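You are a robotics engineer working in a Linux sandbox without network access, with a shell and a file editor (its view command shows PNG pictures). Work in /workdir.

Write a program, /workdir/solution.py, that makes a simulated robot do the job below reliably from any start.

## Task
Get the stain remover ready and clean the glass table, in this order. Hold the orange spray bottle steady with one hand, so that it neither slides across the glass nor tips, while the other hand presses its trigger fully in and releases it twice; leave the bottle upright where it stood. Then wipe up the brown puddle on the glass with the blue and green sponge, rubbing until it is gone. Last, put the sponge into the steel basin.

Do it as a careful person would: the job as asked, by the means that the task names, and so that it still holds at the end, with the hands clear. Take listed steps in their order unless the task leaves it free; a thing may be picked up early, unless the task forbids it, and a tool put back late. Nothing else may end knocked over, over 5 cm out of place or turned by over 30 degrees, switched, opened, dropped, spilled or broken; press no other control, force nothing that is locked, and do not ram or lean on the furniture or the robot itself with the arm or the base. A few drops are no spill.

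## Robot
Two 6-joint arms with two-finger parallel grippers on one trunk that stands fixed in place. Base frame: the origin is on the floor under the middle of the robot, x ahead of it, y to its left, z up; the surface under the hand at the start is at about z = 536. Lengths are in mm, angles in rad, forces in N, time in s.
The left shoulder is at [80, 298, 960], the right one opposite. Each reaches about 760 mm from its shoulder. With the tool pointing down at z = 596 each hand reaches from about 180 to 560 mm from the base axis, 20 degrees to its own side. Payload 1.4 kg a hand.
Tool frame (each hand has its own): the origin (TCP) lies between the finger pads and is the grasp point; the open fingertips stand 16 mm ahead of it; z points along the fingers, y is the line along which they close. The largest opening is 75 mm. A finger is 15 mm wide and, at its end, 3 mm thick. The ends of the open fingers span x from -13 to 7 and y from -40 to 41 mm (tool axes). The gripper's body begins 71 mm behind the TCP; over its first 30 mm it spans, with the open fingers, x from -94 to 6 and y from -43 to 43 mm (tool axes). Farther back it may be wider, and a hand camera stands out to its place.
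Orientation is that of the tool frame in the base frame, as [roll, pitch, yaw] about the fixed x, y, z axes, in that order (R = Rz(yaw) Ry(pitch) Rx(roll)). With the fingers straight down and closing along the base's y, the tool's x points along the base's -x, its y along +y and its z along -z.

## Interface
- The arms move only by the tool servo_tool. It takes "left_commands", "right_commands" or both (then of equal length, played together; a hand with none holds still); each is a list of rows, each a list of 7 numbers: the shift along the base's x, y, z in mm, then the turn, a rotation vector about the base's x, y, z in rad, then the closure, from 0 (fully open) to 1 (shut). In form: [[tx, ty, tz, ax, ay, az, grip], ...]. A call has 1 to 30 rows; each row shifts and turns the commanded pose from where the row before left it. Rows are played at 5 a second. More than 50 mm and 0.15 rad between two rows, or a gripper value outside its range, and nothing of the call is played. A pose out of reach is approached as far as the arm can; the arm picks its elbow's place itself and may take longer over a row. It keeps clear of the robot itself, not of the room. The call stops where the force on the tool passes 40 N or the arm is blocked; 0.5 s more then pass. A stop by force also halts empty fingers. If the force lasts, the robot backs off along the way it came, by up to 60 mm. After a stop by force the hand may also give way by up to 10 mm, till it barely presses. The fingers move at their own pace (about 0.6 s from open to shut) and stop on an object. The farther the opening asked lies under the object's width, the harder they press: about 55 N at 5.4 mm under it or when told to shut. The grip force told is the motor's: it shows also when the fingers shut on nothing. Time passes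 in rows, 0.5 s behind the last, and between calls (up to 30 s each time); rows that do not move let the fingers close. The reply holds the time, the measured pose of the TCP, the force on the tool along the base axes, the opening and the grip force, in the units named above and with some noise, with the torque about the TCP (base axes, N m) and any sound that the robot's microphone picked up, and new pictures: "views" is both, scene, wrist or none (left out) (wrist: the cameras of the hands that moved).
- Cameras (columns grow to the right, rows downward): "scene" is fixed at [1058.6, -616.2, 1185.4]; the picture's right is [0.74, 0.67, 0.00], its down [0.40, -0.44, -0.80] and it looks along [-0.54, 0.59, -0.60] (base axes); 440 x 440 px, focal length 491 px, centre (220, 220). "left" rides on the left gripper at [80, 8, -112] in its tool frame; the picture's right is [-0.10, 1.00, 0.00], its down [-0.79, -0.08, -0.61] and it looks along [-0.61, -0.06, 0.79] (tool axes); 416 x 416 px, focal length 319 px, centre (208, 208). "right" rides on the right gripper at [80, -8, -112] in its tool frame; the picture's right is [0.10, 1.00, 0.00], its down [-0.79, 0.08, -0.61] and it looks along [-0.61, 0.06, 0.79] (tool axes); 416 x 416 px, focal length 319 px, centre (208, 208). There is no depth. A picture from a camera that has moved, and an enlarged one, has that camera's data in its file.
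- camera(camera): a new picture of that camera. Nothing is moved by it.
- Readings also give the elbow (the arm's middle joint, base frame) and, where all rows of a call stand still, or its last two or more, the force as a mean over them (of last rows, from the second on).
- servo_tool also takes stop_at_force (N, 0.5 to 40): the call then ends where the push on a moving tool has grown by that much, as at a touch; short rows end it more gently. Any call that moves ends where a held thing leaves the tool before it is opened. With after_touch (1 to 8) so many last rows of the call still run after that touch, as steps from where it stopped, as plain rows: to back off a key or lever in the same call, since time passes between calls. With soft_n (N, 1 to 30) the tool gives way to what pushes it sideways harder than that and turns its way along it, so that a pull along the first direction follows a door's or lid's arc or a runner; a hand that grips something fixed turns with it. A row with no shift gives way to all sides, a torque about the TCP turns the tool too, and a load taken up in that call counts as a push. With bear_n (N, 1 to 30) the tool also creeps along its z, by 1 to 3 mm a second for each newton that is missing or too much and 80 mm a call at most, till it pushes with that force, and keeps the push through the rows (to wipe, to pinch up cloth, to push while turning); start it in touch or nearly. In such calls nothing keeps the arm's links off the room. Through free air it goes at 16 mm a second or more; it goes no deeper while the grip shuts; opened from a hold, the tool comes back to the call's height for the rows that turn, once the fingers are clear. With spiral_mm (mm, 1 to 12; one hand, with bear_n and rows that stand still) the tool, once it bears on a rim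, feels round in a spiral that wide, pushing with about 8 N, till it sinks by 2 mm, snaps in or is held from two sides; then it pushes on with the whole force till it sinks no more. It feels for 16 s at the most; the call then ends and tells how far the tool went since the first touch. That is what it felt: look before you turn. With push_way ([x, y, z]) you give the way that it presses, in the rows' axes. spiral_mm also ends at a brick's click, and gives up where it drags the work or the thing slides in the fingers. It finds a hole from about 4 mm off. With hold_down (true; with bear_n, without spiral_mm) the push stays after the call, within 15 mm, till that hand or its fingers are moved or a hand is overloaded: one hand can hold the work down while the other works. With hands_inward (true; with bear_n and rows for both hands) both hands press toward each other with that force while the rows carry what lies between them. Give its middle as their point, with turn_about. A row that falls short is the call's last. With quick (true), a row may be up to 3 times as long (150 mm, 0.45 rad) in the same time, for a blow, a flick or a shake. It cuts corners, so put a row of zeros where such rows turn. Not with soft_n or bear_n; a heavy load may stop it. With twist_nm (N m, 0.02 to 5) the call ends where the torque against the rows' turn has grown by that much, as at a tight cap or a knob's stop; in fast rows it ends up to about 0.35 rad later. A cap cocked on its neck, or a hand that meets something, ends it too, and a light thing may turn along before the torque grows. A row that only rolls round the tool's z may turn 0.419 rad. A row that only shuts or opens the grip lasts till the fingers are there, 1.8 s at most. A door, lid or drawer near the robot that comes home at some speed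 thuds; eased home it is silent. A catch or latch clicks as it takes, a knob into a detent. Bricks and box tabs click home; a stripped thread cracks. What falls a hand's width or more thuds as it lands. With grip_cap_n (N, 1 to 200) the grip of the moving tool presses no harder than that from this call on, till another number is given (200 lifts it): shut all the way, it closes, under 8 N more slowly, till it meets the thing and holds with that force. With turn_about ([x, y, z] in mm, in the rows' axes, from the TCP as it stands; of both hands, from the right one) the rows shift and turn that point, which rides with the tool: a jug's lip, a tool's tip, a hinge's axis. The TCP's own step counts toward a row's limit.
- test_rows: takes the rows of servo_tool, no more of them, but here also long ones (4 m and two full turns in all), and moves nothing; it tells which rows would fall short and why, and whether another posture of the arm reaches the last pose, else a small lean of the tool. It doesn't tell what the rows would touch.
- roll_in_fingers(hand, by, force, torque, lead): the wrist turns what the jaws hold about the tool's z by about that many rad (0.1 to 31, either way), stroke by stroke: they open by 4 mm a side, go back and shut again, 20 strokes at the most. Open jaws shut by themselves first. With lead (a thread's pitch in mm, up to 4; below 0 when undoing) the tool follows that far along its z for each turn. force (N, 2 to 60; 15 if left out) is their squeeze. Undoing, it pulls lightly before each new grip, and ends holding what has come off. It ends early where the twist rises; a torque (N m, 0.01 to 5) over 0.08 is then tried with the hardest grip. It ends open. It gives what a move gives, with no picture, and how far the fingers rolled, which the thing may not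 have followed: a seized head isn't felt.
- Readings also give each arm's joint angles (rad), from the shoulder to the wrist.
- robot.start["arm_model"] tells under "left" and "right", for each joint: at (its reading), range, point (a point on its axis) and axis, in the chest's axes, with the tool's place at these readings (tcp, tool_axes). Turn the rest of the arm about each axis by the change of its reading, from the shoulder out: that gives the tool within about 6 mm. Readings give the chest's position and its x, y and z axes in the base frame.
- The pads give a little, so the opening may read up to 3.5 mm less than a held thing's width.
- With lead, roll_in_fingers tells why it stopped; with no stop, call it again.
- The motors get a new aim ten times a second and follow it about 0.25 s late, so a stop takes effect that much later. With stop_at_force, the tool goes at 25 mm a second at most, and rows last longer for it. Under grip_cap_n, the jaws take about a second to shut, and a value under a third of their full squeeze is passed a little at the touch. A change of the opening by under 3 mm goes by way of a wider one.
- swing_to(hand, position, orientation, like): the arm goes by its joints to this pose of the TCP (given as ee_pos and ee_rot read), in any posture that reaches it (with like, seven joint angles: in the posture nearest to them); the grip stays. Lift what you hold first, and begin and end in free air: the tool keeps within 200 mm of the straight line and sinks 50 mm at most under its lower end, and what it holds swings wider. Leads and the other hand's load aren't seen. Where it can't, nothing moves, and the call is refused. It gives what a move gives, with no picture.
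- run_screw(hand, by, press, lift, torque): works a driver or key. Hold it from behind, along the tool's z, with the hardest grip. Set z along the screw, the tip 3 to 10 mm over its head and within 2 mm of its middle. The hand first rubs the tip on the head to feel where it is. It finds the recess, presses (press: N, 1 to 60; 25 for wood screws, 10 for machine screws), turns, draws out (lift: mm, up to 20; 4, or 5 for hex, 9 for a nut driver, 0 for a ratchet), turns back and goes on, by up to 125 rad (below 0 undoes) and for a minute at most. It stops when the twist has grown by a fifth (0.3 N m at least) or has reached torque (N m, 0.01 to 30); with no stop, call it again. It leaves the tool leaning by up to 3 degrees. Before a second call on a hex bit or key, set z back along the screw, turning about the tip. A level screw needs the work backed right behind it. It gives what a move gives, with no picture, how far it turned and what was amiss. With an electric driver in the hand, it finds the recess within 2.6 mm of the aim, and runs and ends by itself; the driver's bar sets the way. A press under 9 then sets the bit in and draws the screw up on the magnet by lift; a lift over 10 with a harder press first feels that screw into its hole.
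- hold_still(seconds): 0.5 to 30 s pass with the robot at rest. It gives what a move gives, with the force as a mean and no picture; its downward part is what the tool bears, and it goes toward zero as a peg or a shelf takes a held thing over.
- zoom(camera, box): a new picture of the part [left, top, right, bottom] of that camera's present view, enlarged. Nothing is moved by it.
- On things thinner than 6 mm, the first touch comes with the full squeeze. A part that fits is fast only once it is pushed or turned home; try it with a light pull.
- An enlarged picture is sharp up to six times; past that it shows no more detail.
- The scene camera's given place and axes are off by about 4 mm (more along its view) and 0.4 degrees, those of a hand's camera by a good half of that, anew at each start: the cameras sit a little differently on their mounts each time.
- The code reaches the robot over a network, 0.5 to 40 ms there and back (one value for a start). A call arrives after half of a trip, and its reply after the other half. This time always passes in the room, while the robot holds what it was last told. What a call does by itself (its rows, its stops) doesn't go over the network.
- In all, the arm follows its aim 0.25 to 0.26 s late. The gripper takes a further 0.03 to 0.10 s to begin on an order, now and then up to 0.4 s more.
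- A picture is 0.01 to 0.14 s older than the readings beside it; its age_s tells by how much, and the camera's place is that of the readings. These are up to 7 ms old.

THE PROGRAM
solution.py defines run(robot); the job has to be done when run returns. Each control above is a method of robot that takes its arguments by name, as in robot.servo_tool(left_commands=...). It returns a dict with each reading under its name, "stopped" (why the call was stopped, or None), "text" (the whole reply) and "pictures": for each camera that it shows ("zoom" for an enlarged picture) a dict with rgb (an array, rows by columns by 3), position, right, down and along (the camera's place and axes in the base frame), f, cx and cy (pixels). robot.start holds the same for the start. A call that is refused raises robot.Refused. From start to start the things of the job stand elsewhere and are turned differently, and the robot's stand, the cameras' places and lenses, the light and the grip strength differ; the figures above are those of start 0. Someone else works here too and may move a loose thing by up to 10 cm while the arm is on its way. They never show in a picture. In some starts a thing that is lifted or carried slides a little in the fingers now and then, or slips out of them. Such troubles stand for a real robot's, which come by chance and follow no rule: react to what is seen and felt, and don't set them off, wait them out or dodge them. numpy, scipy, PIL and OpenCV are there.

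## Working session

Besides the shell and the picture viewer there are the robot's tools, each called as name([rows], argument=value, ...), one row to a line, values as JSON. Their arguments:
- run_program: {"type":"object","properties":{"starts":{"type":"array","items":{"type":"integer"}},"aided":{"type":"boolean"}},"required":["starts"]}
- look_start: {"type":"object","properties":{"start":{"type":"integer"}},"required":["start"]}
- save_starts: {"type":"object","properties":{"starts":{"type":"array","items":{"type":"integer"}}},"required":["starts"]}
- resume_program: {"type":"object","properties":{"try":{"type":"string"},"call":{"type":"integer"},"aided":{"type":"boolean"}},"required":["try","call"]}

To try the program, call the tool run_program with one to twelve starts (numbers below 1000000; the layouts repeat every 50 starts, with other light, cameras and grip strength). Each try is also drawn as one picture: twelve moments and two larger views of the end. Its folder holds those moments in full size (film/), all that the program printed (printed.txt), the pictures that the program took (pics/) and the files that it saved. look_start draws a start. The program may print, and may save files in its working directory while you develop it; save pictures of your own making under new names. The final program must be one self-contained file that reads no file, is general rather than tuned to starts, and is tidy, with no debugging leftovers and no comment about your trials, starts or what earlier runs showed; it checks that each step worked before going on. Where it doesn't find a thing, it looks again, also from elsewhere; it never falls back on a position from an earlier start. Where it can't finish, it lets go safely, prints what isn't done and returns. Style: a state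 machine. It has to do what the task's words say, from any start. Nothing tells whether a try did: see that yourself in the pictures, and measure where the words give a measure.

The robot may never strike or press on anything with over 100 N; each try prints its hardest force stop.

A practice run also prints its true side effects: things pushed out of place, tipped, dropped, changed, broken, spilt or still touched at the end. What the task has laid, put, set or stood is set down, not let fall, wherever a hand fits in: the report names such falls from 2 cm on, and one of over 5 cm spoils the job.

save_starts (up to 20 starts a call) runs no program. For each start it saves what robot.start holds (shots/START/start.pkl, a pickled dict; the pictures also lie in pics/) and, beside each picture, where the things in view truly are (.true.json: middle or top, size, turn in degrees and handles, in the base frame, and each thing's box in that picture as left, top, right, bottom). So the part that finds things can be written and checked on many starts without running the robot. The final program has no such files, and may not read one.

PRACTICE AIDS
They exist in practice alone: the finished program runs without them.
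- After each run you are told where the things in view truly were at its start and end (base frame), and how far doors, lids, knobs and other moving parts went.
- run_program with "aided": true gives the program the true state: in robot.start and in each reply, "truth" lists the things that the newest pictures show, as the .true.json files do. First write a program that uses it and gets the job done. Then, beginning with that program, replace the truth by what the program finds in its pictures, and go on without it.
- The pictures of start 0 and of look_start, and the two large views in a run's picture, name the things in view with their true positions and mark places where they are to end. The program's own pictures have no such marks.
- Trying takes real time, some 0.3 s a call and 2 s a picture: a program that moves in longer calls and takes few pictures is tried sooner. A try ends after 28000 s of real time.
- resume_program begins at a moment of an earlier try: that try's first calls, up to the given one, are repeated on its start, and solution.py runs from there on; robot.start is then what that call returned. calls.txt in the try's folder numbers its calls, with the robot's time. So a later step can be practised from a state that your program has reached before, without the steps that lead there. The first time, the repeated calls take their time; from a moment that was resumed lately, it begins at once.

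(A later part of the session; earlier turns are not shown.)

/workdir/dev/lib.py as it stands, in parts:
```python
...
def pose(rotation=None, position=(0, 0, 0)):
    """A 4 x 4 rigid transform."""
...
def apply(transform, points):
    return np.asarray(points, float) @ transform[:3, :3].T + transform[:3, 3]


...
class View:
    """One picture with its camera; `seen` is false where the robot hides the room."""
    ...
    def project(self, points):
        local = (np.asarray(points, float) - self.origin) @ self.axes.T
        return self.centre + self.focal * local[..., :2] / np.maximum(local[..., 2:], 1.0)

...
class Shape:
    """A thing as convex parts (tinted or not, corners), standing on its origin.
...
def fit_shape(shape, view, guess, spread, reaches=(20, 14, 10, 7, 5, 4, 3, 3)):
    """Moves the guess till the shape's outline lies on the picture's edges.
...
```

```bash
cd /workdir && cat src/30_vision.py
```

```text
# --------------------------------------------------------------------------- pictures

class View:
    """One picture with its camera; `seen` is false where the robot hides the room."""

    def __init__(self, picture):
        self.origin = np.array(picture["position"], float)
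        self.axes = np.array([picture["right"], picture["down"], picture["along"]], float)
        self.focal = picture["f"]
        self.centre = np.array([picture["cx"], picture["cy"]], float)
        self.colour = cv2.GaussianBlur(np.asarray(picture["rgb"], np.float32), (0, 0), 0.8)
        self.size = np.array(self.colour.shape[1::-1])
        self.seen = np.ones(self.colour.shape[:2], np.float32)
        red, green, blue = cv2.split(self.colour)
        self.tints = {
            "orange": ramp((red - green) / (red + green + 12), 0.10, 0.22),
            "green": ramp((green - np.maximum(red, blue)) / (green + np.maximum(red, blue) + 12), 0.03, 0.12),
            "blue": ramp((blue - red) / (blue + red + 12), 0.10, 0.22),
            "brown": ramp((red - blue) / (red + blue + 12), 0.18, 0.36),
        }
        self.tints["dark"] = ramp(-np.log(red + green + blue + 30), -7.0, -3.4) * 4
        self.tints["sponge"] = np.maximum(self.tints["green"], self.tints["blue"])

    def depth(self, points):
        return (np.asarray(points, float) - self.origin) @ self.axes[2]

    def project(self, points):
        local = (np.asarray(points, float) - self.origin) @ self.axes.T
        return self.centre + self.focal * local[..., :2] / np.maximum(local[..., 2:], 1.0)

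    def rays(self, pixels):
        flat = (np.asarray(pixels, float) - self.centre) / self.focal
        return np.concatenate([flat, np.ones_like(flat[..., :1])], -1) @ self.axes

    def on_level(self, pixels, height):
        rays = self.rays(pixels)
        return self.origin + rays * (height - self.origin[2]) / rays[..., 2:]

    def sample(self, image, pixels):
        """The image at these pixels (any array of pairs); zero outside it."""
        flat = (np.asarray(pixels).reshape(-1, 2) - 0.5).astype(np.float32)
        count, width = len(flat), 1024
        grid = np.resize(flat, (count // width + 1, width, 2))
        values = cv2.remap(image, grid, None, cv2.INTER_LINEAR).reshape(-1, *image.shape[2:])
        return values[:count].reshape(np.shape(pixels)[:-1] + image.shape[2:])

    def hull(self, points):
        pixels = self.project(points)
        index = cv2.convexHull(pixels.astype(np.float32), returnPoints=False)[:, 0]
        return index, pixels[index]

    def paint(self, canvas, points, value):
        corners = np.clip(self.hull(points)[1] - 0.5, -20000, 20000)
        cv2.fillConvexPoly(canvas, np.round(corners * 16).astype(np.int32), value, cv2.LINE_8, 4)

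    def hide_own_hand(self, tool, opening):
        hidden = np.zeros(self.seen.shape, np.uint8)
        for part in hand_solids(opening):
            self.paint(hidden, apply(tool, part), 1)
        grow = 2 * int(0.02 * self.focal) + 1
        self.seen[cv2.dilate(hidden, np.ones((grow, grow), np.uint8)) > 0] = 0

    def hide_balls(self, balls):
        for *centre, radius in balls:
            depth = self.depth(centre)
            if depth > radius:
                pixel = np.round(self.project(centre)).astype(int)
                cv2.circle(self.seen, tuple(map(int, pixel)), int(self.focal * (radius + 4) / depth), 0, -1)


def ramp(values, low, high):
    return np.clip((values - low) / (high - low), 0, 1).astype(np.float32)


def hand_solids(opening):
    """Convex pieces of the fingers and the palm, in the tool frame."""
    levels = [(16, -5, 0, 3), (-20, -35, 2, 8), (-40, -55, 3, 17), (-58, -94, 4, 27), (-72, -94, 4, 27)]
    solids = [np.array([(x, s * (opening / 2 + y), z) for z, far, inner, outer in pair
                        for x in (far, 7) for y in (inner, outer)], float)
              for pair in itertools.pairwise(levels) for s in (-1, 1)]
    return solids + [np.array(list(itertools.product((-94, 7), (-66, 66), (-64, -92))), float)]


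# --------------------------------------------------------------------------- shapes and their fit

def ring(z, a, b, power=2.0, count=32):
    steps = np.linspace(0, 2 * np.pi, count, endpoint=False)
    cos, sin = np.cos(steps), np.sin(steps)
    return np.column_stack([a * np.sign(cos) * np.abs(cos) ** (2 / power),
                            b * np.sign(sin) * np.abs(sin) ** (2 / power), np.full(count, float(z))])


def tube(radius, low, high):
    return np.vstack([ring(low, radius, radius, count=24), ring(high, radius, radius, count=24)])


def slab(profile, half_width):
    return np.array([(x, y, z) for x, z in profile for y in (-half_width, half_width)], float)


def rounded_slab(profile, half_width, radius):
    profile = np.array(profile, float)
    edges = np.roll(profile, -1, 0) - profile
    after = np.column_stack([-edges[:, 1], edges[:, 0]]) / np.linalg.norm(edges, axis=1)[:, None]
    after *= np.sign((profile.mean(0) - profile[0]) @ after[0])
    before = np.roll(after, 1, 0)
    inward = (after + before) / (1 + (after * before).sum(1))[:, None]
    return np.vstack([slab(profile + a * radius * inward, half_width - b * radius)
                      for a, b in ((0, 1), (0.3, 0.3), (1, 0))])


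@dataclass
class Shape:
    """A thing as convex parts (tinted or not, corners), standing on its origin.

    The first `lower` parts lie behind the untinted ones when it is seen from above.
    """

    parts: list
    tint: str
    middle: tuple
    balls: np.ndarray = None
    lower: int = 0


def bottle_shape():
    """The spray bottle, with its nozzle toward +x."""
    body = np.vstack([ring(0, 39, 24.4, 2.6), ring(3.5, 40.8, 25.9, 2.6), ring(74, 40.8, 25.9, 2.6),
                      ring(83.5, 39.5, 23, 2.7), ring(126.5, 17.5, 16.6, 2.3), ring(136.3, 13.5, 13.5)])
    orange = [body, tube(13.5, 135, 163), tube(16.4, 161.7, 179.5), tube(11.2, 179, 195),
              slab([(44, 206), (57.5, 206), (57.5, 220.6), (44, 220.6)], 7.4),
              slab([(30, 202), (39.4, 202), (46.6, 174.5), (39.7, 174.5)], 6.1),
              slab([(38.5, 155), (43.6, 155), (46.6, 174.5), (39.7, 174.5)], 6.1)]
    crown = [(-19.7, 188.7), (-32, 213.1), (-23.7, 220.1)]
    head = [rounded_slab(crown + [(43.5, 223.7), (43.5, 202.4), (14.2, 192.8)], 12, 2.6),
            rounded_slab([(-19.7, 188.7), (-33.8, 178.4), (-40.1, 183.6)] + crown[1:], 12, 2.6)]
    balls = [(x, 0, z, 29) for x in (-15, 15) for z in (18, 45, 72)]
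    balls += [(0, 0, 102, 29), (0, 0, 135, 17), (0, 0, 168, 18), (42, 0, 165, 11), (38, 0, 190, 12),
              (-30, 0, 192, 16), (-18, 0, 208, 18), (5, 0, 208, 19), (28, 0, 211, 18), (48, 0, 213, 13)]
    return Shape([(True, part) for part in orange] + [(False, part) for part in head],
                 "orange", (0, 0, 150), np.array(balls, float), lower=3)


def sponge_shape():
    solid = np.vstack([ring(z, 45 - inset, 30 - inset, 12, 40) for z, inset in ((0, 2), (3, 0), (30, 0), (32, 1.5))])
    balls = [(x, y, 16, 19) for x in (-30, 0, 30) for y in (-15, 15)]
    return Shape([(True, solid)], "sponge", (0, 0, 16), np.array(balls, float))


BOTTLE, SPONGE = bottle_shape(), sponge_shape()
SPONGE_WIDTH, SPONGE_HEIGHT = 60.0, 32.0


def silhouette(view, place, parts):
    mask = np.zeros(view.seen.shape, np.uint8)
    for _, corners in parts:
        view.paint(mask, apply(place, corners), 1)
    return mask.astype(np.float32)


def outline(shape, view, place, spacing=4.0):
    """Points of the shape (own frame) on its visible outline, their normals in the picture, and their kind.

    The kind is 1 where the tint lies inside, -1 where it lies outside and 0 for an edge without it.
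    """
    points, normals, tinted = [], [], []
    for tint, corners in shape.parts:
        index, pixels = view.hull(apply(place, corners))
        edges = np.roll(pixels, -1, 0) - pixels
        lengths = np.linalg.norm(edges, axis=1) + 1e-9
        marks = np.concatenate([[0], np.cumsum(lengths)])
        along = np.arange(spacing / 2, marks[-1], max(spacing, marks[-1] / 400))
        k = np.searchsorted(marks, along, "right") - 1
        share = ((along - marks[k]) / lengths[k])[:, None]
        points.append(corners[index[k]] * (1 - share) + corners[np.roll(index, -1)[k]] * share)
        normals.append(np.column_stack([edges[k, 1], -edges[k, 0]]) / lengths[k, None])
        tinted.append(np.full(len(k), tint))
    points, normals, tinted = np.vstack(points), np.vstack(normals), np.concatenate(tinted)
    probes = view.project(apply(place, points))[:, None] + np.array([-4, 2.5, 5])[:, None] * normals[:, None]

    def beside(parts):
        return view.sample(silhouette(view, place, parts), probes[:, 1:])

    keep, kinds = beside(shape.parts).max(1) < 0.3, tinted.astype(int)
    lower, upper = shape.parts[:shape.lower], shape.parts[shape.lower:]
    if lower and apply(np.linalg.inv(place), view.origin)[2] > points[:, 2].max():
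        over = ~tinted & (beside(lower).min(1) > 0.7) & (beside(upper).max(1) < 0.3)
        keep, kinds[over] = keep | over, -1
    keep &= view.sample(view.seen, probes).min(1) > 0.99
    return points[keep], normals[keep], kinds[keep]


def find_edges(view, tint, pixels, normals, kinds, reach):
    """How far along each normal the picture's edge lies, and how sure that is."""
    steps = np.arange(-reach - 2, reach + 2.1, 0.5)
    line = pixels[:, None] + steps[None, :, None] * normals[:, None]
    tone, colour = view.sample(view.tints[tint], line), view.sample(view.colour, line)
    seen = view.sample(view.seen, line) > 0.99
    contrast = np.linalg.norm(colour[:, 2:-6] - colour[:, 6:-2], axis=2) / 60
    drop = np.clip(kinds[:, None] * (tone[:, :-8] - tone[:, 8:]), 0, 1) * np.sqrt(contrast)
    strength = np.where(kinds[:, None] != 0, drop, contrast) * (seen[:, :-8] & seen[:, 8:])
    strength *= np.exp(-0.5 * (steps[4:-4] / reach) ** 2)
    best = strength.max(1)
    return steps[4:-4][strength.argmax(1)], np.clip(2 * best, 0, 1) * (best > 0.08)


def fit_shape(shape, view, guess, spread, reaches=(20, 14, 10, 7, 5, 4, 3, 3)):
    """Moves the guess till the shape's outline lies on the picture's edges.

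    `spread` tells how far the guess may be off: three shifts (mm) and three turns (rad).
    Gives the place and the share of the tinted outline that was found there.
    """
    pivot = apply(guess, shape.middle)
    state = np.zeros(6)

    def moved(change):
        rotation = turn(change[3:])
        return pose(rotation, pivot + change[:3] - rotation @ pivot) @ guess

    found = 0.0
    for reach in reaches:
        place = moved(state * spread)
        points, normals, kinds = outline(shape, view, place)
        tinted = kinds != 0
        if tinted.sum() < 15:
            return guess, 0.0
        pixels = view.project(apply(place, points))
        offsets, weights = find_edges(view, shape.tint, pixels, normals, kinds, reach)
        found = float(np.mean(((np.abs(offsets) < 2) & (weights > 0))[tinted]))
        weights = weights * np.where(tinted, 1.0, 0.7 * (reach <= 10))
        targets, scale = pixels + offsets[:, None] * normals, max(1.0, reach / 4)

        def misfit(trial):
            error = ((view.project(apply(moved(trial * spread), points)) - targets) * normals).sum(1) / scale
            return np.concatenate([0.5 * weights * error / (1 + error ** 2) ** 0.4, trial])

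        state = least_squares(misfit, state, max_nfev=8).x
    return moved(state * spread), found


def slide_onto(shape, view, guess, reach):
    """The guess shifted across the view, by up to `reach` pixels, onto the shape's tint."""
    small = 2
    mask = silhouette(view, guess, [part for part in shape.parts if part[0]])
    pattern = mask - 0.6 * cv2.dilate(mask, np.ones((25, 25), np.uint8)) * (1 - mask)
    image = (view.tints[shape.tint] - 0.25) * view.seen
    pattern, image = (cv2.resize(a, None, fx=1 / small, fy=1 / small, interpolation=cv2.INTER_AREA)
                      for a in (pattern, image))
    pad = int(reach / small)
    scores = cv2.matchTemplate(cv2.copyMakeBorder(image, pad, pad, pad, pad, cv2.BORDER_CONSTANT), pattern,
                               cv2.TM_CCORR)
    offset = (np.array(cv2.minMaxLoc(scores)[3]) - pad) * small
    depth = view.depth(apply(guess, shape.middle))
    return shifted(guess, offset * depth / view.focal @ view.axes[:2])
```

```bash
cd /workdir && cat src/50_motion.py src/60_grasps.py dev/exp_pump.py
```

```text
# --------------------------------------------------------------------------- moving

class Setback(Exception):
    """A step did not work out; it may be tried again."""


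class Hand:
    """Drives one arm. Its joints stick, so each is aimed past its goal by its slack."""

    SLACK = np.array([4.5, 13.5, 7.0, 6.0, 5.0, 5.0]) / 1000

    def __init__(self, rig, name):
        self.rig, self.name = rig, name
        self.arm = Arm(rig.robot.start, name)
        self.command = self.tool
        self.closure = 0.0
        self.bias = np.zeros(6)
        self.load = None

    @property
    def tool(self):
        reading = self.rig.reading
        return pose(Rotation.from_euler("xyz", reading[self.name + "_ee_rot"]).as_matrix(),
                    reading[self.name + "_ee_pos"])

    @property
    def q(self):
        return np.array(self.rig.reading[self.name + "_joint angles"])[JOINTS]

    @property
    def opening(self):
        return self.rig.reading[self.name + "_opening"]

    @property
    def squeeze(self):
        return self.rig.reading[self.name + "_grip_force"]

    def balls(self):
        return self.arm.balls(self.q, self.opening, self.load)

    def play(self, aims, closures=None, **options):
        """Commands these tool poses, one a row. Gives the reason if the robot stopped short."""
        rows = []
        for aim, closure in zip(aims, [self.closure] * len(aims) if closures is None else closures):
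            shift, rotation = aim[:3, 3] - self.command[:3, 3], turn_between(self.command, aim)
            count = int(max(np.linalg.norm(shift) / 48, np.linalg.norm(rotation) / 0.145)) + 1
            rows += [[*map(float, shift / count), *map(float, rotation / count), float(closure)]] * count
            self.command, self.closure = aim, closure
        for first in range(0, len(rows), 30):
            reply = self.rig.call("servo_tool", **{self.name + "_commands": rows[first:first + 30]}, **options)
            if reply["stopped"]:
                self.resync()
                return reply["stopped"]
        return None

    def resync(self):
        self.command, self.bias = self.tool, np.zeros(6)

    def follow(self, path, closures=None, **options):
        """Takes the arm through these joint angles, one set a row."""
        aim, last, way = self.arm.solve(self.command)[0], self.q, np.zeros(6)
        aims = []
        for q in path:
            moves = np.abs(q - last) > 0.0012
            way = np.where(moves, np.sign(q - last), way)
            last = np.where(moves, q, last)
            aim = np.clip(np.where(moves, q + self.bias + way * self.SLACK, aim), self.arm.low, self.arm.high)
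            aims.append(self.arm.tool(aim))
        stopped = self.play(aims, closures, **options)
        if stopped:
            raise Setback(f"the {self.name} arm was stopped: {stopped}")
        lag = aim - self.q - way * self.SLACK
        self.bias = np.clip(np.where(way != 0, 0.3 * self.bias + 0.7 * lag, self.bias), -0.03, 0.03)

    def joints_for(self, tool):
        q, room = self.arm.solve(tool)
        if room < 0:
            raise Setback(f"out of the {self.name} arm's reach")
        return q

    def line(self, goal, step):
        begin = self.tool
        count = int(max(distance(begin, goal) / step, angle(begin, goal) / 0.1)) + 1
        return [self.joints_for(between(begin, goal, k / count)) for k in range(1, count + 1)]

    def glide(self, goal, step=12.0, tolerance=None):
        """Moves in a straight line and, with a tolerance (mm), corrects till it is there."""
        self.follow(self.line(goal, step))
        for _ in range(4 if tolerance else 0):
            if distance(self.tool, goal) < tolerance and angle(self.tool, goal) < 0.015 * tolerance:
                break
            self.follow([self.joints_for(goal)])

    def travel(self, goal, obstacles):
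        """Moves to the goal on a route that keeps clear of the obstacles and the other arm."""
        obstacles = np.vstack([obstacles, self.rig.other(self).balls()])
        path = plan_route(self.arm, self.q, self.joints_for(goal), obstacles, self.opening, self.load)
        if path is None:
            raise Setback(f"no free route for the {self.name} arm")
        self.follow(path[1:-3:2] + path[-3:])

    def rest(self):
        """Aims each joint where it is, so that its friction holds it either way."""
        self.play([self.arm.tool(self.q + self.bias)])

    def set_jaws(self, opening, force=None):
        options = {} if force is None else {"grip_cap_n": force}
        rows = 2 if force is None else 7
        stopped = self.play([self.command] * rows, [closure_for(opening)] * rows, **options)
        if stopped:
            raise Setback(f"the {self.name} hand was stopped: {stopped}")

    def look(self):
        view = View(self.rig.picture("camera", camera=self.name))
        view.hide_own_hand(self.tool, self.opening)
        return view


def closure_for(opening):
    return float(np.clip(1 - opening / OPEN, 0, 1))


class Rig:
    """The robot with its newest readings."""

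    def __init__(self, robot):
        self.robot = robot
        self.reading = dict(robot.start)
        self.left, self.right = Hand(self, "left"), Hand(self, "right")
        self.hands = (self.left, self.right)

    def other(self, hand):
        return self.right if hand is self.left else self.left

    def call(self, control, **arguments):
        reply = getattr(self.robot, control)(**arguments)
        self.reading.update(reply)
        return reply

    def picture(self, control, **arguments):
        return next(iter(self.call(control, **arguments)["pictures"].values()))


# --------------------------------------------------------------------------- grasps on the bottle

HEAD_WIDTH, TRIGGER_TRAVEL = 24.0, 14.0
HOLD_STANDOFF, PINCH_STANDOFF = 50.0, 45.0


@dataclass
class Grasp:
    """A tool pose in a thing's own frame, and how good it is (higher is better)."""

    tool: np.ndarray
    merit: float
    across: np.ndarray = None


def head_holds():
    """Holds across the spray head, from above, from behind or from the front."""
    for degrees, flip in itertools.product(range(-80, 81, 10), (1, -1)):
        if flip * degrees <= 10:
            pitch = np.radians(degrees)
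            z = np.sin(pitch) * X - np.cos(pitch) * UP
            x = flip * (np.cos(pitch) * X + np.sin(pitch) * UP)
            yield Grasp(pose(tool_axes(z, x), np.array([5 - degrees / 8, 0, 210]) - 5 * z),
                        -abs(flip * degrees + 15) / 50)


def trigger_pinches():
    """Pinches from the side with one finger before the trigger and one behind the neck.

    The merit is the room (mm) between the fingers' slanted edges and the head or shoulder.
    """
    for camera_up, side, slope, swing in itertools.product((True, False), (1, -1), range(0, 41, 5), range(-10, 31, 5)):
        if camera_up:
            height, depth, merit = 163 - slope / 8, 3.0, 8 - 0.04 * slope - 0.15 * max(0, 10 - swing)
        else:
            height, depth, merit = 152 - slope / 5, 8 + slope / 6, 7 - 0.16 * slope - 0.011 * (swing - 12) ** 2
        if merit > 0.5:
            down, round_ = np.radians([slope, swing])
            inward = -side * np.cos(round_) * Y - np.sin(round_) * X
            across = np.cos(round_) * X - side * np.sin(round_) * Y
            z = np.cos(down) * inward - np.sin(down) * UP
            x = (1 if camera_up else -1) * (np.sin(down) * inward + np.cos(down) * UP)
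            middle = (46.0 * np.cos(round_) + 6 * abs(np.sin(round_)) - 16.4) / 2
            yield Grasp(pose(tool_axes(z, x), height * UP - depth * z + middle * across), merit, across)


def reachable(hand, grasps, place, standoff, opening, obstacles):
    """The grasps that this hand can approach and take, best first, each with its score and balls."""
    result = []
    for grasp in grasps:
        tool = place @ grasp.tool
        q, room = hand.arm.solve(tool)
        room = min(room, hand.arm.solve(backed(tool, standoff))[1] + 0.02)
        if room > 0.04:
            balls = hand.arm.balls(q, opening)
            if clearances(balls, obstacles).min() > 15:
                crossing = max(0.0, q[0] - 0.8)
                result.append((grasp.merit + 15 * min(room, 0.2) - 8 * crossing, grasp, balls))
    return sorted(result, key=lambda option: -option[0])


def plan_pumping(rig, bottle, obstacles):
    """Ways to share the work, best first: (holding hand, hold, pressing hand, pinch)."""
    plans = []
    holds, pinches = list(head_holds()), list(trigger_pinches())
    for holder in rig.hands:
        presser = rig.other(holder)
        hold_options = reachable(holder, holds, bottle, HOLD_STANDOFF, HEAD_WIDTH, obstacles)
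        pinch_options = reachable(presser, pinches, bottle, PINCH_STANDOFF, OPEN, obstacles)
        for (a, hold, first), (b, pinch, second) in itertools.product(hold_options, pinch_options):
            room = gaps(first, second).min()
            if room > 7:
                plans.append((a + b + 0.2 * min(room, 22), holder, hold, presser, pinch))
    return [plan[1:] for plan in sorted(plans, key=lambda plan: -plan[0])]


import pickle
np.set_printoptions(suppress=True,precision=1,linewidth=200)
def true_bottle(r):
    T=r.get('truth') or []
    b=[t for t in T if t['name']=='small spray bottle']
    if not b: return None
    b=b[0];B=standing(*b['centre'][:2],np.radians(b['yaw']+180));return shifted(B,-8.3*B[:3,0])
def tr(r):
    return [(t['centre'],t.get('yaw'),t.get('tilt'),t.get('now')) for t in r.get('truth',[]) if 'bottle' in t['name']]
def run(robot):
    rig=Rig(robot);B=true_bottle(robot.start);log=[]
    ba=[t for t in robot.start['truth'] if t['name']=='steel basin'][0]['centre']
    obs=np.array([(ba[0]+90*np.cos(a),ba[1]+90*np.sin(a),578,42) for a in np.linspace(0,6.28,16)])
    holder,hold,presser,pinch=plan_pumping(rig,B,obs)[0]
    print(holder.name,hold.tool[:3,2].round(2).tolist(),hold.tool[:3,0].round(2).tolist(),'pinch',pinch.merit,pinch.tool[:3,2].round(2).tolist(),pinch.tool[:3,0].round(2).tolist())
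    allobs=np.vstack([obs,placed(B,BOTTLE.balls)])
    D=np.diag([-1.,1,-1])
    def see(h,G,first=False):
        v=h.look()
        if first: G=slide_onto(BOTTLE,v,G,70)
        P,f=fit_shape(BOTTLE,v,G,np.array([15,15,15,.07,.07,.07]))
        Bt=true_bottle(rig.reading)
        if Bt is None: Bt=B
        Tt=Bt@np.linalg.inv(P)@h.tool
        print(' see',h.name,round(f,2),'true-read pos',(Tt-h.tool)[:3,3],'rot',np.degrees(turn_between(h.tool,Tt)),tr(rig.reading))
        log.append((h.name,rig.reading['pictures'][h.name],h.tool,h.opening,P,h.q,Tt))
        return P
    def approach(h,g,steps):
        P=see(h,B,True)
        for d in steps:
            goal=backed(P@g.tool,d);h.glide(goal,8,1.0);e=(h.tool-goal)[:3,3]
            P=see(h,P)
            print('  at',d,'miss',e,'rel',(np.linalg.inv(P)@h.tool-backed(g.tool,d))[:3,3],np.degrees(turn_between(backed(g.tool,d),np.linalg.inv(P)@h.tool)))
        return P
    try:
        presser.travel(pose(D,(330,330*presser.arm.side,900)),allobs)
        holder.travel(backed(B@hold.tool,HOLD_STANDOFF+10),allobs)
        P=approach(holder,hold,(40,0,0))
        holder.rest();holder.set_jaws(0,25);print('held',holder.opening,holder.squeeze);see(holder,P)
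        presser.travel(backed(B@pinch.tool,PINCH_STANDOFF+10),allobs)
        P=approach(presser,pinch,(40,22,0,0))
        T0=P@pinch.tool;c=P[:3,:3]@pinch.across
        for o in(66,62,58,54,50,46,42,36,66):
            presser.follow([presser.joints_for(shifted(T0,-c*np.clip(62-o,0,14)/2))]*2,[closure_for(o)]*2,grip_cap_n=45)
            rig.call('camera',camera='scene');print(o,presser.opening,presser.squeeze,tr(rig.reading))
            if o==42: see(presser,P)
        presser.set_jaws(75);presser.glide(backed(T0,50))
        holder.set_jaws(75);holder.glide(backed(holder.tool,50))
    finally:
        pickle.dump(log,open('out.pkl','wb'))
```

```bash
cd /workdir && cat dev/fing.py dev/u.py dev/showfit.py dev/cover.py dev/clear.py; cat runs/013_start3/printed.txt; cat runs/013_start6/printed.txt
```

```text
from lib import *
from u import mont,gam
import pickle
np.set_printoptions(suppress=True,precision=1,linewidth=200)
def fingers(p,o=75):
    lv=[(16+p[0],-3+p[1],6,0.5+p[2],2+p[3]),(13,-7+p[4],7,p[5],3+p[6]),(-8,-25+p[7],7,1+p[8],6+p[9]),(-28,-42+p[10],7,2+p[11],11+p[12])]
    return Shape([(True,np.array([(x,s*(o/2+y),z) for z,far,near,inner,outer in pair for x in(far,near) for y in(inner,outer)],float)) for pair in itertools.pairwise(lv) for s in(-1,1)],'dark',(0,0,0))
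D=[]
for i in range(30):
    s=pickle.load(open(f'../shots/{i}/start.pkl','rb'))
    for h in('left','right'):
        v=View(s['pictures'][h]);T=pose(Rotation.from_euler('xyz',s[h+'_ee_rot']).as_matrix(),s[h+'_ee_pos'])
        v.seen[int(v.project(apply(T,(7,0,-22)))[1]):]=0;D.append((v,T,s['pictures'][h]['rgb']))
p=np.zeros(13)
for it in range(4):
    S=fingers(p);obs=[];offs=[];fs=[]
    for v,T,_ in D:
        P,f=fit_shape(S,v,T,np.array([3,3,3,.001,.001,.001]),(10,6,4,3));offs.append((np.linalg.inv(T)@P)[:3,3]);fs.append(f)
        pts,n,k=outline(S,v,P);u=v.project(apply(P,pts));d,w=find_edges(v,'dark',u,n,k,4)
        J=[]
        V0=np.vstack([c for _,c in S.parts]);
        # move each point with its nearest level corners (linear in z)
        obs.append((v,P,pts,n,u+d[:,None]*n,w))
    offs=np.array(offs);m=offs.mean(0);print(m,offs.std(0),np.round(np.percentile(fs,[0,10,50]),2))
    def hullres(p):
        S2=fingers(p);r=[p*2]
        for (v,P,pts,n,tg,w),(_,T,_) in list(zip(obs,D))[::3]:
            P2=shifted(P,-T[:3,:3]@m);e=np.full(len(tg),1e9)
            for _,c in S2.parts:
                H=v.hull(apply(P2,c))[1].astype(np.float32)
                e=np.minimum(e,[-cv2.pointPolygonTest(H,(float(a),float(b)),True) for a,b in tg])
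            r.append(w*e/(1+e*e)**.35)
        return np.concatenate(r)
    p=least_squares(hullres,p+1e-3,diff_step=None,x_scale=1,jac=lambda p:np.array([(hullres(p+.1*e)-hullres(p-.1*e))/.2 for e in np.eye(13)]).T,max_nfev=4).x;print(p)
ims=[]
for (v,P,pts,n,tg,w),(_,T,rgb) in list(zip(obs,D))[:60:6]:
    im=gam(rgb,.7).copy()
    for u in v.project(apply(P,pts)): im[int(u[1]),int(u[0])]=(0,255,0)
    ims.append(im[130:290,40:376])
mont(ims,5)
import numpy as np,pickle,cv2
from PIL import Image
from scipy.spatial.transform import Rotation as Rot
def proj(p,X):
    d=np.asarray(X,float)-p['position']; z=d@p['along']
    return np.stack([p['cx']+p['f']*(d@p['right'])/z,p['cy']+p['f']*(d@p['down'])/z],-1)
def mont(ims,cols,size=None,path='/workdir/a.png'):
    ims=[np.asarray(i) for i in ims]
    if size: ims=[cv2.resize(i,(size,size),interpolation=cv2.INTER_AREA) for i in ims]
    h=max(i.shape[0] for i in ims);w=max(i.shape[1] for i in ims)
    rows=(len(ims)+cols-1)//cols
    M=np.zeros((rows*h,cols*w,3),np.uint8)
    for k,i in enumerate(ims): M[k//cols*h:k//cols*h+i.shape[0],k%cols*w:k%cols*w+i.shape[1]]=i
    Image.fromarray(M).save(path)
def gam(im,g=0.5): return (255*(im/255.)**g).astype(np.uint8)
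import sys;sys.path.insert(0,'/workdir/dev')
from lib import *
from u import mont,gam
import pickle
L=pickle.load(open(sys.argv[1]+'/out.pkl','rb'));ims=[]
for name,pic,tool,op,P,q,Tt in L:
    v=View(pic);v.hide_own_hand(tool,op);im=gam(pic['rgb'],.7).copy()
    c,_=cv2.findContours((v.seen<.5).astype(np.uint8),cv2.RETR_LIST,cv2.CHAIN_APPROX_NONE);cv2.drawContours(im,c,-1,(255,255,0),1)
    p,n,t=outline(BOTTLE,v,P)
    for u in v.project(apply(P,p)): cv2.circle(im,(int(u[0]),int(u[1])),1,(0,255,0),-1)
    ims.append(im)
if len(sys.argv)>2: ims=[ims[int(k)] for k in sys.argv[2:]]
mont(ims,4)
from lib import *
import pickle,json,time
class Rb: pass
rb=Rb();rb.start=pickle.load(open('/workdir/shots/0/start.pkl','rb'));rig=Rig(rb)
t0=time.time();n=0;bad=0
for i in range(30):
    T={t['name']:t for t in json.load(open(f'/workdir/shots/{i}/pics/000_scene.true.json'))['things']};c=T['small spray bottle']['centre'];ba=T['steel basin']['centre']
    obs=np.array([(ba[0]+90*np.cos(a),ba[1]+90*np.sin(a),578,42) for a in np.linspace(0,6.28,16)])
    row=''
    for yaw in [T['small spray bottle']['yaw']+180]+list(range(0,360,20)):
        B=standing(c[0],c[1],np.radians(yaw));B=shifted(B,-8.3*B[:3,0]);p=plan_pumping(rig,B,obs);n+=1
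        if p: row+=' %s%s%d'%(p[0][0].name[0],'U' if p[0][3].tool[2,0]>0 else 'd',p[0][3].merit)
        else: row+=' ---';bad+=1
    print('%2d'%i,c[:2],row)
print(bad,n,(time.time()-t0)/n)
import numpy as np,itertools
from scipy.spatial import ConvexHull,cKDTree
from shape import ring,slab
from scipy.spatial.transform import Rotation as Rot
head=ConvexHull(slab([(43.2,223.4),(43.2,202.8),(12.4,193.2),(-21,188),(-31.5,214),(-22.6,220)],12)).equations
tail=ConvexHull(slab([(-21,188),(-34.5,179),(-40,183.7),(-31.5,214),(-22.6,220)],12)).equations
noz=ConvexHull(slab([(44,206),(57.6,206),(57.6,221),(44,221)],7.5)).equations
body=ConvexHull(np.vstack([ring(74,41,26,2.6),ring(84,39.3,22.8,2.7),ring(124.7,18.6,17.1,2.3),ring(136.5,13.5,13.5)])).equations[::3]
def sd(E,P): return (P@E[:,:3].T+E[:,3]).max(-1).min(-1)
zz=np.arange(16,-40,-2.);xd=-5-0.83*(16-zz)
edge=np.r_[np.c_[xd,zz],np.c_[7+0*zz,zz],np.c_[np.arange(-5,7,2.),16+np.zeros(6)]]
th=np.interp(-edge[:,1],[-16,20,40],[3,8,17]);inn=np.interp(-edge[:,1],[-16,60],[0,4])
def finger(sg,o): return np.r_[np.c_[edge[:,0],sg*(o/2+inn),edge[:,1]],np.c_[edge[:,0],sg*(o/2+th),edge[:,1]]]
def inside(x,z): return np.minimum(np.minimum(16-z,7-x),(x+5+0.83*(16-z))/1.3)
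def trig(ang):
    p=np.array([[46.6,174.8],[45.6,168],[44.7,162],[43.7,155]])-[34.5,203];c,s=np.cos(ang),np.sin(ang)
    p=np.c_[c*p[:,0]+s*p[:,1],-s*p[:,0]+c*p[:,1]]+[34.5,203]
    return np.array([[x,y,z] for x,z in p for y in(-6,0,6)])
up=np.array([0,0,1.]);f=np.array([1.,0,0]);l=np.array([0,1.,0])
def ev(t,a,cam,roll,h,dep):
    d=-l*np.cos(a)-f*np.sin(a);z=d*np.cos(t)-up*np.sin(t);x=cam*(d*np.sin(t)+up*np.cos(t));y=np.cross(z,x);R=np.array([x,y,z]).T
    sg=np.sign(y@f);c=sg*y
    if roll:
        Q=Rot.from_rotvec(z*roll*np.sign(np.cross(z,c)[2])).as_matrix();R=Q@R;c=Q@c
    col=np.array([[-16.4*c[0],-16.4*c[1],k] for k in np.arange(162,179,4)]+[[-13.5*c[0],-13.5*c[1],k] for k in np.arange(142,161,4)])
    P0=h*up-z*dep
    m=[];span=None
    for ang in(0,np.radians(20)):
        T=trig(ang)
        Tl=(T-P0)@R;Cl=(col-P0)@R;it=inside(Tl[:,0],Tl[:,2]);ic=inside(Cl[:,0],Cl[:,2])
        m+= [it.max(),ic.max()-1]
        hi=((T-P0)@c)[it>min(-3,it.max()-1)].max();lo=((col-P0)@c)[ic>min(-3,ic.max()-1)].min()
        P=P0+c*(hi+lo)/2
        for o in([75,hi-lo] if ang==0 else [hi-lo]):
            F=np.r_[finger(1,o),finger(-1,o)]@R.T+P
            m+=[sd(head,F),sd(tail,F),sd(noz,F),sd(body,F)]
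        if ang==0: span=hi-lo
    return min(m),span
if __name__=='__main__':
  for cam,roll in((-1,0),(-1,10),(1,0)):
    print('cam',cam,'roll',roll)
    for t in(0,10,15,20,25,30,40):
        row=''
        for a in(-20,-10,0,10,20,30):
            b=max((ev(np.radians(t),np.radians(a),cam,np.radians(roll),h,dep),h,dep) for h in range(144,178,3) for dep in range(-4,14,2))
            row+='%5.1f(h%d d%2d s%d)'%(b[0][0],b[1],b[2],b[0][1])
        print('%2d'%t,row)
left [0.34, 0.0, -0.94] [-0.94, -0.0, -0.34] pinch 7.2 [-0.32, 0.88, -0.34] [-0.12, 0.32, 0.94]
 see left 0.95 true-read pos [ 0.  10.6 -6.6] rot [2.  1.1 0.6] [([479.0, -30.0, 648.0], 169.0, 0, None), ([509.0, -36.0, 716.0], None, None, -0.0)]
 see left 0.82 true-read pos [ 2.5  9.9 -9.2] rot [2.4 1.9 0.7] [([479.0, -30.0, 648.0], 169.0, 0, None), ([509.0, -36.0, 716.0], None, None, -0.0)]
  at 40 miss [-1.5  0.1 -0.7] rel [ 1.2 -0.8 -2.7] [0.3 1.1 0.1]
 see left 0.63 true-read pos [-7.9 12.5 -4.8] rot [ 1.9  1.5 -0.4] [([479.0, -30.0, 648.0], 169.0, 0, None), ([509.0, -36.0, 716.0], None, None, -0.0)]
  at 0 miss [-0.3  0.1  1.2] rel [-9.6 -0.8  6.2] [-0.5 -0.4 -1.2]
 see left 0.56 true-read pos [-6.7 12.4 -3.4] rot [ 2.1  2.1 -0.1] [([479.0, -30.0, 648.0], 169.0, 0, None), ([509.0, -36.0, 716.0], None, None, -0.0)]
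  at 0 miss [0.3 0.6 0.7] rel [1.6 0.7 2.4] [0.3 0.6 0.6]
held 24.3 25.2
 see left 0.87 true-read pos [ 0.9  9.7 -8.4] rot [2.  1.7 1. ] [([479.0, -30.0, 648.0], 170.0, 0, None), ([509.0, -36.0, 716.0], None, None, -0.0)]
 see right 0.87 true-read pos [ 2.7 -1.8 -1.2] rot [-0.8  0.4  1.7] [([479.0, -31.0, 648.0], 170.0, 0, None), ([509.0, -36.0, 716.0], None, None, -0.0)]
 see right 0.88 true-read pos [ 3.1 -2.4 -2.1] rot [-1.   0.6  1.6] [([479.0, -31.0, 648.0], 170.0, 0, None), ([509.0, -36.0, 716.0], None, None, -0.0)]
  at 40 miss [0.5 0.3 0.8] rel [ 1.3  0.1 -0. ] [-0.   0.2 -0.2]
 see right 0.87 true-read pos [ 2.6 -2.7 -4.3] rot [-1.1  0.8  1.7] [([479.0, -31.0, 648.0], 170.0, 0, None), ([509.0, -36.0, 716.0], None, None, -0.0)]
  at 22 miss [-0.4 -0.6 -0.5] rel [-0.3 -0.8 -2.5] [-0.2  0.3  0.1]
 see right 0.91 true-read pos [ 1.5 -0.6 -5.7] rot [-1.2  1.   1.7] [([480.0, -29.0, 648.0], 170.0, 0, None), ([510.0, -35.0, 716.0], None, None, -0.0)]
  at 0 miss [1.2 0.3 1.8] rel [-0.2  0.6  0.7] [-0.5  0.8 -0.1]
 see right 0.91 true-read pos [ 1.9  0.  -4.4] rot [-1.2  0.8  1.7] [([480.0, -29.0, 648.0], 170.0, 0, None), ([510.0, -35.0, 716.0], None, None, -0.0)]
  at 0 miss [ 0.8 -0.4 -0.1] rel [1.1 0.4 1.1] [ 0.  -0.4  0.1]
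66 65.9 0.0 [([483.0, -29.0, 649.0], 170.0, 1, None), ([512.0, -34.0, 717.0], None, None, -0.0)]
62 62.2 0.1 [([484.0, -28.0, 649.0], 170.0, 1, None), ([513.0, -34.0, 717.0], None, None, -0.0)]
58 59.4 6.1 [([484.0, -28.0, 649.0], 170.0, 1, None), ([512.0, -34.0, 717.0], None, None, 3.4)]
Traceback (most recent call last):
  File "solution.py", line 724, in run
    presser.follow([presser.joints_for(shifted(T0,-c*np.clip(62-o,0,14)/2))]*2,[closure_for(o)]*2,grip_cap_n=45)
    ~~~~~~~~~~~~~~^^^^^^^^^^^^^^^^^^^^^^^^^^^^^^^^^^^^^^^^^^^^^^^^^^^^^^^^^^^^^^^^^^^^^^^^^^^^^^^^^^^^^^^^^^^^^^
  File "solution.py", line 532, in follow
    raise Setback(f"the {self.name} arm was stopped: {stopped}")
<run_path>.Setback: the right arm was stopped: stopped in row 2 (right hand): the held thing left the tool; the commanded pose is now the measured one
right [-0.77, -0.0, -0.64] [0.64, 0.0, -0.77] pinch 6.956 [-0.17, 0.98, 0.0] [-0.0, -0.0, -1.0]
 see right 1.0 true-read pos [-2.4 -2.7 -0.3] rot [-1.2 -0.2 -0.3] [([565.0, -3.0, 648.0], 93.0, 0, None), ([566.0, -33.0, 716.0], None, None, -0.0)]
 see right 0.95 true-read pos [-1.5 -5.1 -1.7] rot [-1.1 -0.3 -0.5] [([565.0, -3.0, 648.0], 93.0, 0, None), ([566.0, -33.0, 716.0], None, None, -0.0)]
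  at 40 miss [3.4 2.4 4.3] rel [0.  4.2 3.2] [ 0.9  0.4 -0.2]
 see right 0.97 true-read pos [-1.4 -4.3 -1.3] rot [-1.5 -0.8  0.2] [([565.0, -3.0, 648.0], 93.0, 0, None), ([566.0, -33.0, 716.0], None, None, -0.0)]
  at 0 miss [ 1.9  2.2 -0.4] rel [-3.4  1.8  0.7] [ 1.2 -0.4  0.9]
 see right 0.98 true-read pos [-2.2 -0.7  0.3] rot [-4.2 -0.4 -0.6] [([565.0, -3.0, 648.0], 93.0, 0, None), ([566.0, -33.0, 716.0], None, None, -0.0)]
  at 0 miss [-0.6 -1.4 -2.6] rel [-2.2 -1.4 -1.1] [-0.7 -2.6 -0.8]
held 24.0 25.1
 see right 0.97 true-read pos [-3.1 -0.1 -1.3] rot [-4.9 -1.   1.5] [([565.0, -3.0, 649.0], 93.0, 0, None), ([567.0, -33.0, 716.0], None, None, -0.0)]
 see left 1.0 true-read pos [ 0.7  0.3 -8.9] rot [-2.6 -1.1  1.1] [([565.0, -3.0, 649.0], 93.0, 0, None), ([567.0, -33.0, 716.0], None, None, -0.0)]
 see left 0.99 true-read pos [-0.3  0.6 -9.6] rot [-2.7 -0.9  0.9] [([565.0, -3.0, 649.0], 93.0, 0, None), ([567.0, -33.0, 716.0], None, None, -0.0)]
  at 40 miss [-0.3  0.3  0.3] rel [ 0.  -1.1 -0.6] [-0.1 -0.1 -0.5]
 see left 0.99 true-read pos [-0.4 -0.  -8.9] rot [-2.8 -0.8  1. ] [([565.0, -3.0, 649.0], 93.0, 0, None), ([567.0, -33.0, 716.0], None, None, -0.0)]
  at 22 miss [ 1.8 -1.1  3.6] rel [2.2 1.7 4.2] [ 0.5 -0.8  0.2]
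 see left 0.98 true-read pos [-0.6  0.8 -9.5] rot [-2.7 -1.1  1.3] [([565.0, -3.0, 649.0], 93.0, 0, None), ([567.0, -33.0, 716.0], None, None, -0.0)]
  at 0 miss [0.7 1.  0.4] rel [-1.7  0.6 -0.2] [ 0.3 -0.3  0.5]
 see left 1.0 true-read pos [-0.5  0.3 -9.3] rot [-2.9 -1.1  1.3] [([565.0, -3.0, 649.0], 93.0, 0, None), ([567.0, -33.0, 716.0], None, None, -0.0)]
  at 0 miss [0.7 0.3 0.4] rel [0.3 0.7 0.5] [ 0.1 -0.2 -0. ]
66 66.4 0.0 [([565.0, -3.0, 649.0], 93.0, 0, None), ([567.0, -33.0, 716.0], None, None, -0.0)]
62 62.2 1.9 [([565.0, -3.0, 649.0], 93.0, 0, None), ([567.0, -33.0, 716.0], None, None, -0.0)]
Traceback (most recent call last):
  File "solution.py", line 724, in run
    presser.follow([presser.joints_for(shifted(T0,-c*np.clip(62-o,0,14)/2))]*2,[closure_for(o)]*2,grip_cap_n=45)
    ~~~~~~~~~~~~~~^^^^^^^^^^^^^^^^^^^^^^^^^^^^^^^^^^^^^^^^^^^^^^^^^^^^^^^^^^^^^^^^^^^^^^^^^^^^^^^^^^^^^^^^^^^^^^
  File "solution.py", line 532, in follow
    raise Setback(f"the {self.name} arm was stopped: {stopped}")
<run_path>.Setback: the left arm was stopped: stopped in row 2 (left hand): the held thing left the tool; the commanded pose is now the measured one
```

View /workdir/runs/013_start3/film.png

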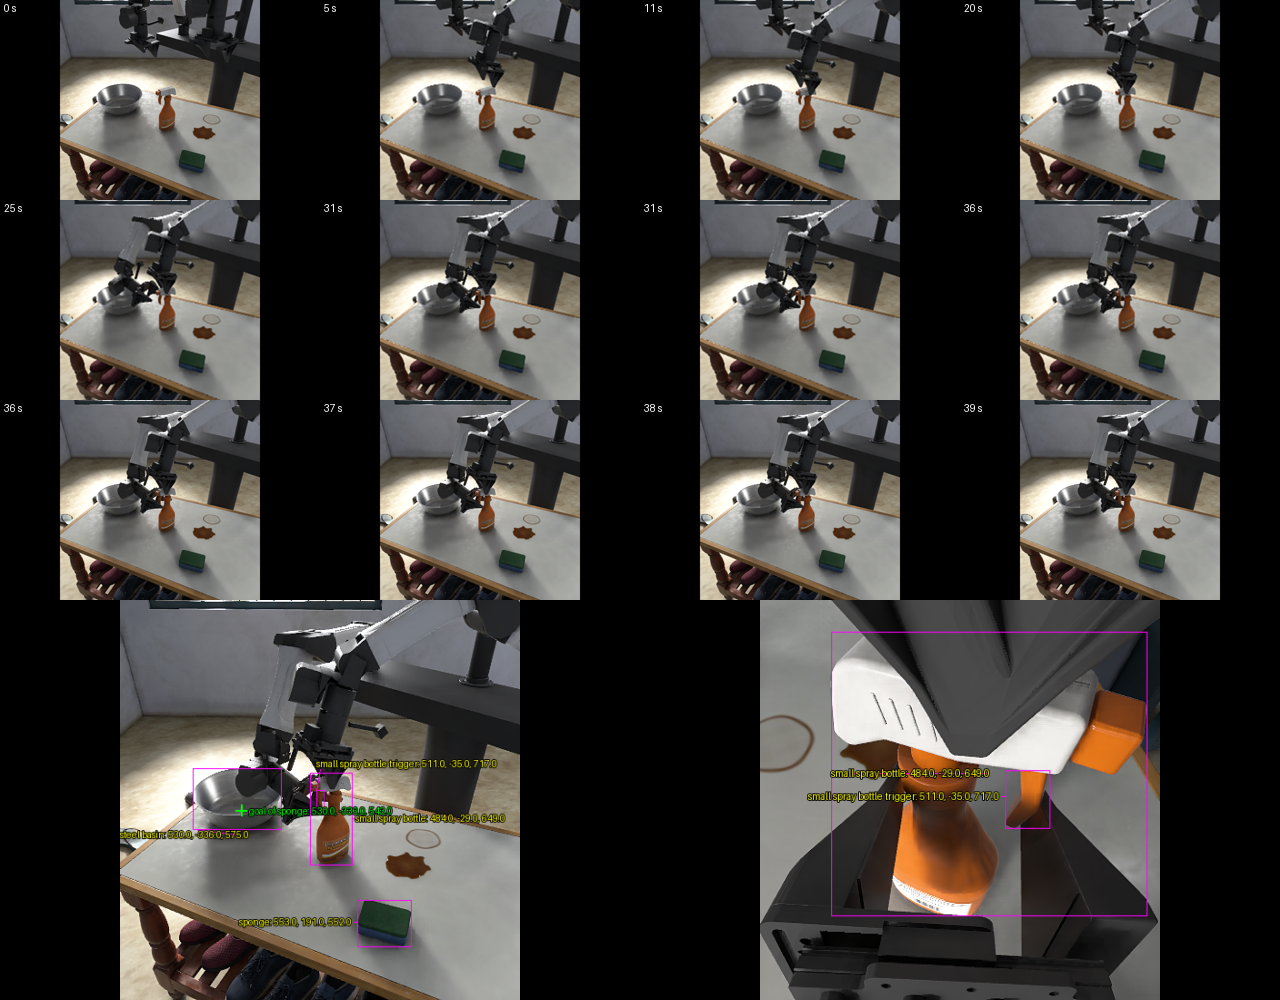

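```bash
cd /workdir && cat src/[1-6]* > dev/lib.py && cd dev && cat > t.py <<'E'
from lib import *
import pickle,time
np.set_printoptions(suppress=True,precision=1,linewidth=200)
def fingers(o=75):
    lv=[(14.9,-3.1,6,0,2.1),(13,-6.9,7,0,2.3),(-8,-25.1,7,0.6,5.8),(-28,-42,7,2,12.1)]
    return Shape([(True,np.array([(x,s*(o/2+y),z) for z,far,near,inner,outer in pair for x in(far,near) for y in(inner,outer)],float)) for pair in itertools.pairwise(lv) for s in(-1,1)],'dark',(0,0,0))
def cal(pic,T,o):
    v=View(pic);v.seen[int(v.project(apply(T,(7,0,-22)))[1]):]=0
    P,f=fit_shape(fingers(o),v,T,np.array([3,3,3,.001,.001,.001]),(10,6,4,3));return (np.linalg.inv(T)@P)[:3,3],round(f,2)
for st in(3,6):
    s=pickle.load(open(f'../shots/{st}/start.pkl','rb'))
    for h in('left','right'):
        T=pose(Rotation.from_euler('xyz',s[h+'_ee_rot']).as_matrix(),s[h+'_ee_pos']);t=time.time()
        print(st,h,cal(s['pictures'][h],T,s[h+'_opening']),time.time()-t)
    for name,pic,tool,op,P,q,Tt in pickle.load(open(f'../runs/013_start{st}/out.pkl','rb')):
        print('   ',name,op,cal(pic,tool,op))
E
python3 t.py
```

```text
3 left (array([-1.3, -0.6, -1.1]), 0.97) 0.10691213607788086
3 right (array([-2.6,  4. , -0.8]), 0.9) 0.1268000602722168
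    left 75.2 (array([-1.3, -0.8, -1.6]), 0.78)
    left 75.2 (array([-1.4, -0.7, -1.4]), 0.87)
    left 75.2 (array([-1.3, -0.8, -1.3]), 1.0)
    left 75.2 (array([-1.3, -1.1, -1.8]), 0.85)
    left 24.3 (array([-1. , -0.1, -2. ]), 0.59)
    right 75.2 (array([-2.1,  3.4,  0.5]), 0.99)
    right 75.2 (array([-1.8,  3.8,  0.5]), 0.94)
    right 75.2 (array([-2. ,  3.6,  0.4]), 0.89)
    right 75.2 (array([-1.5,  3.5, -1.5]), 0.81)
    right 75.2 (array([-1.4,  3. , -1.7]), 0.68)
6 left (array([-2.6, -1.3, -1.8]), 0.95) 0.1034400463104248
6 right (array([ 0.4, -1.3,  3.3]), 0.99) 0.10475730895996094
    right 75.1 (array([ 1.3, -0.9,  1.2]), 0.49)
    right 75.1 (array([ 1.5, -0. ,  0.9]), 0.49)
    right 75.1 (array([ 2. , -0.4,  0.3]), 0.52)
    right 75.1 (array([ 1.8, -0.6,  0.4]), 0.51)
    right 24.0 (array([ 1.6, -2. , -0.2]), 0.46)
    left 75.0 (array([-3.2, -1.2, -1.7]), 0.89)
    left 75.0 (array([-3.2, -1.1, -1.6]), 0.95)
    left 75.0 (array([-3.2, -1.4, -1.5]), 0.98)
    left 75.0 (array([-2.8, -1.4, -1.9]), 0.97)
    left 75.0 (array([-3.4, -1. , -1.3]), 0.98)
```

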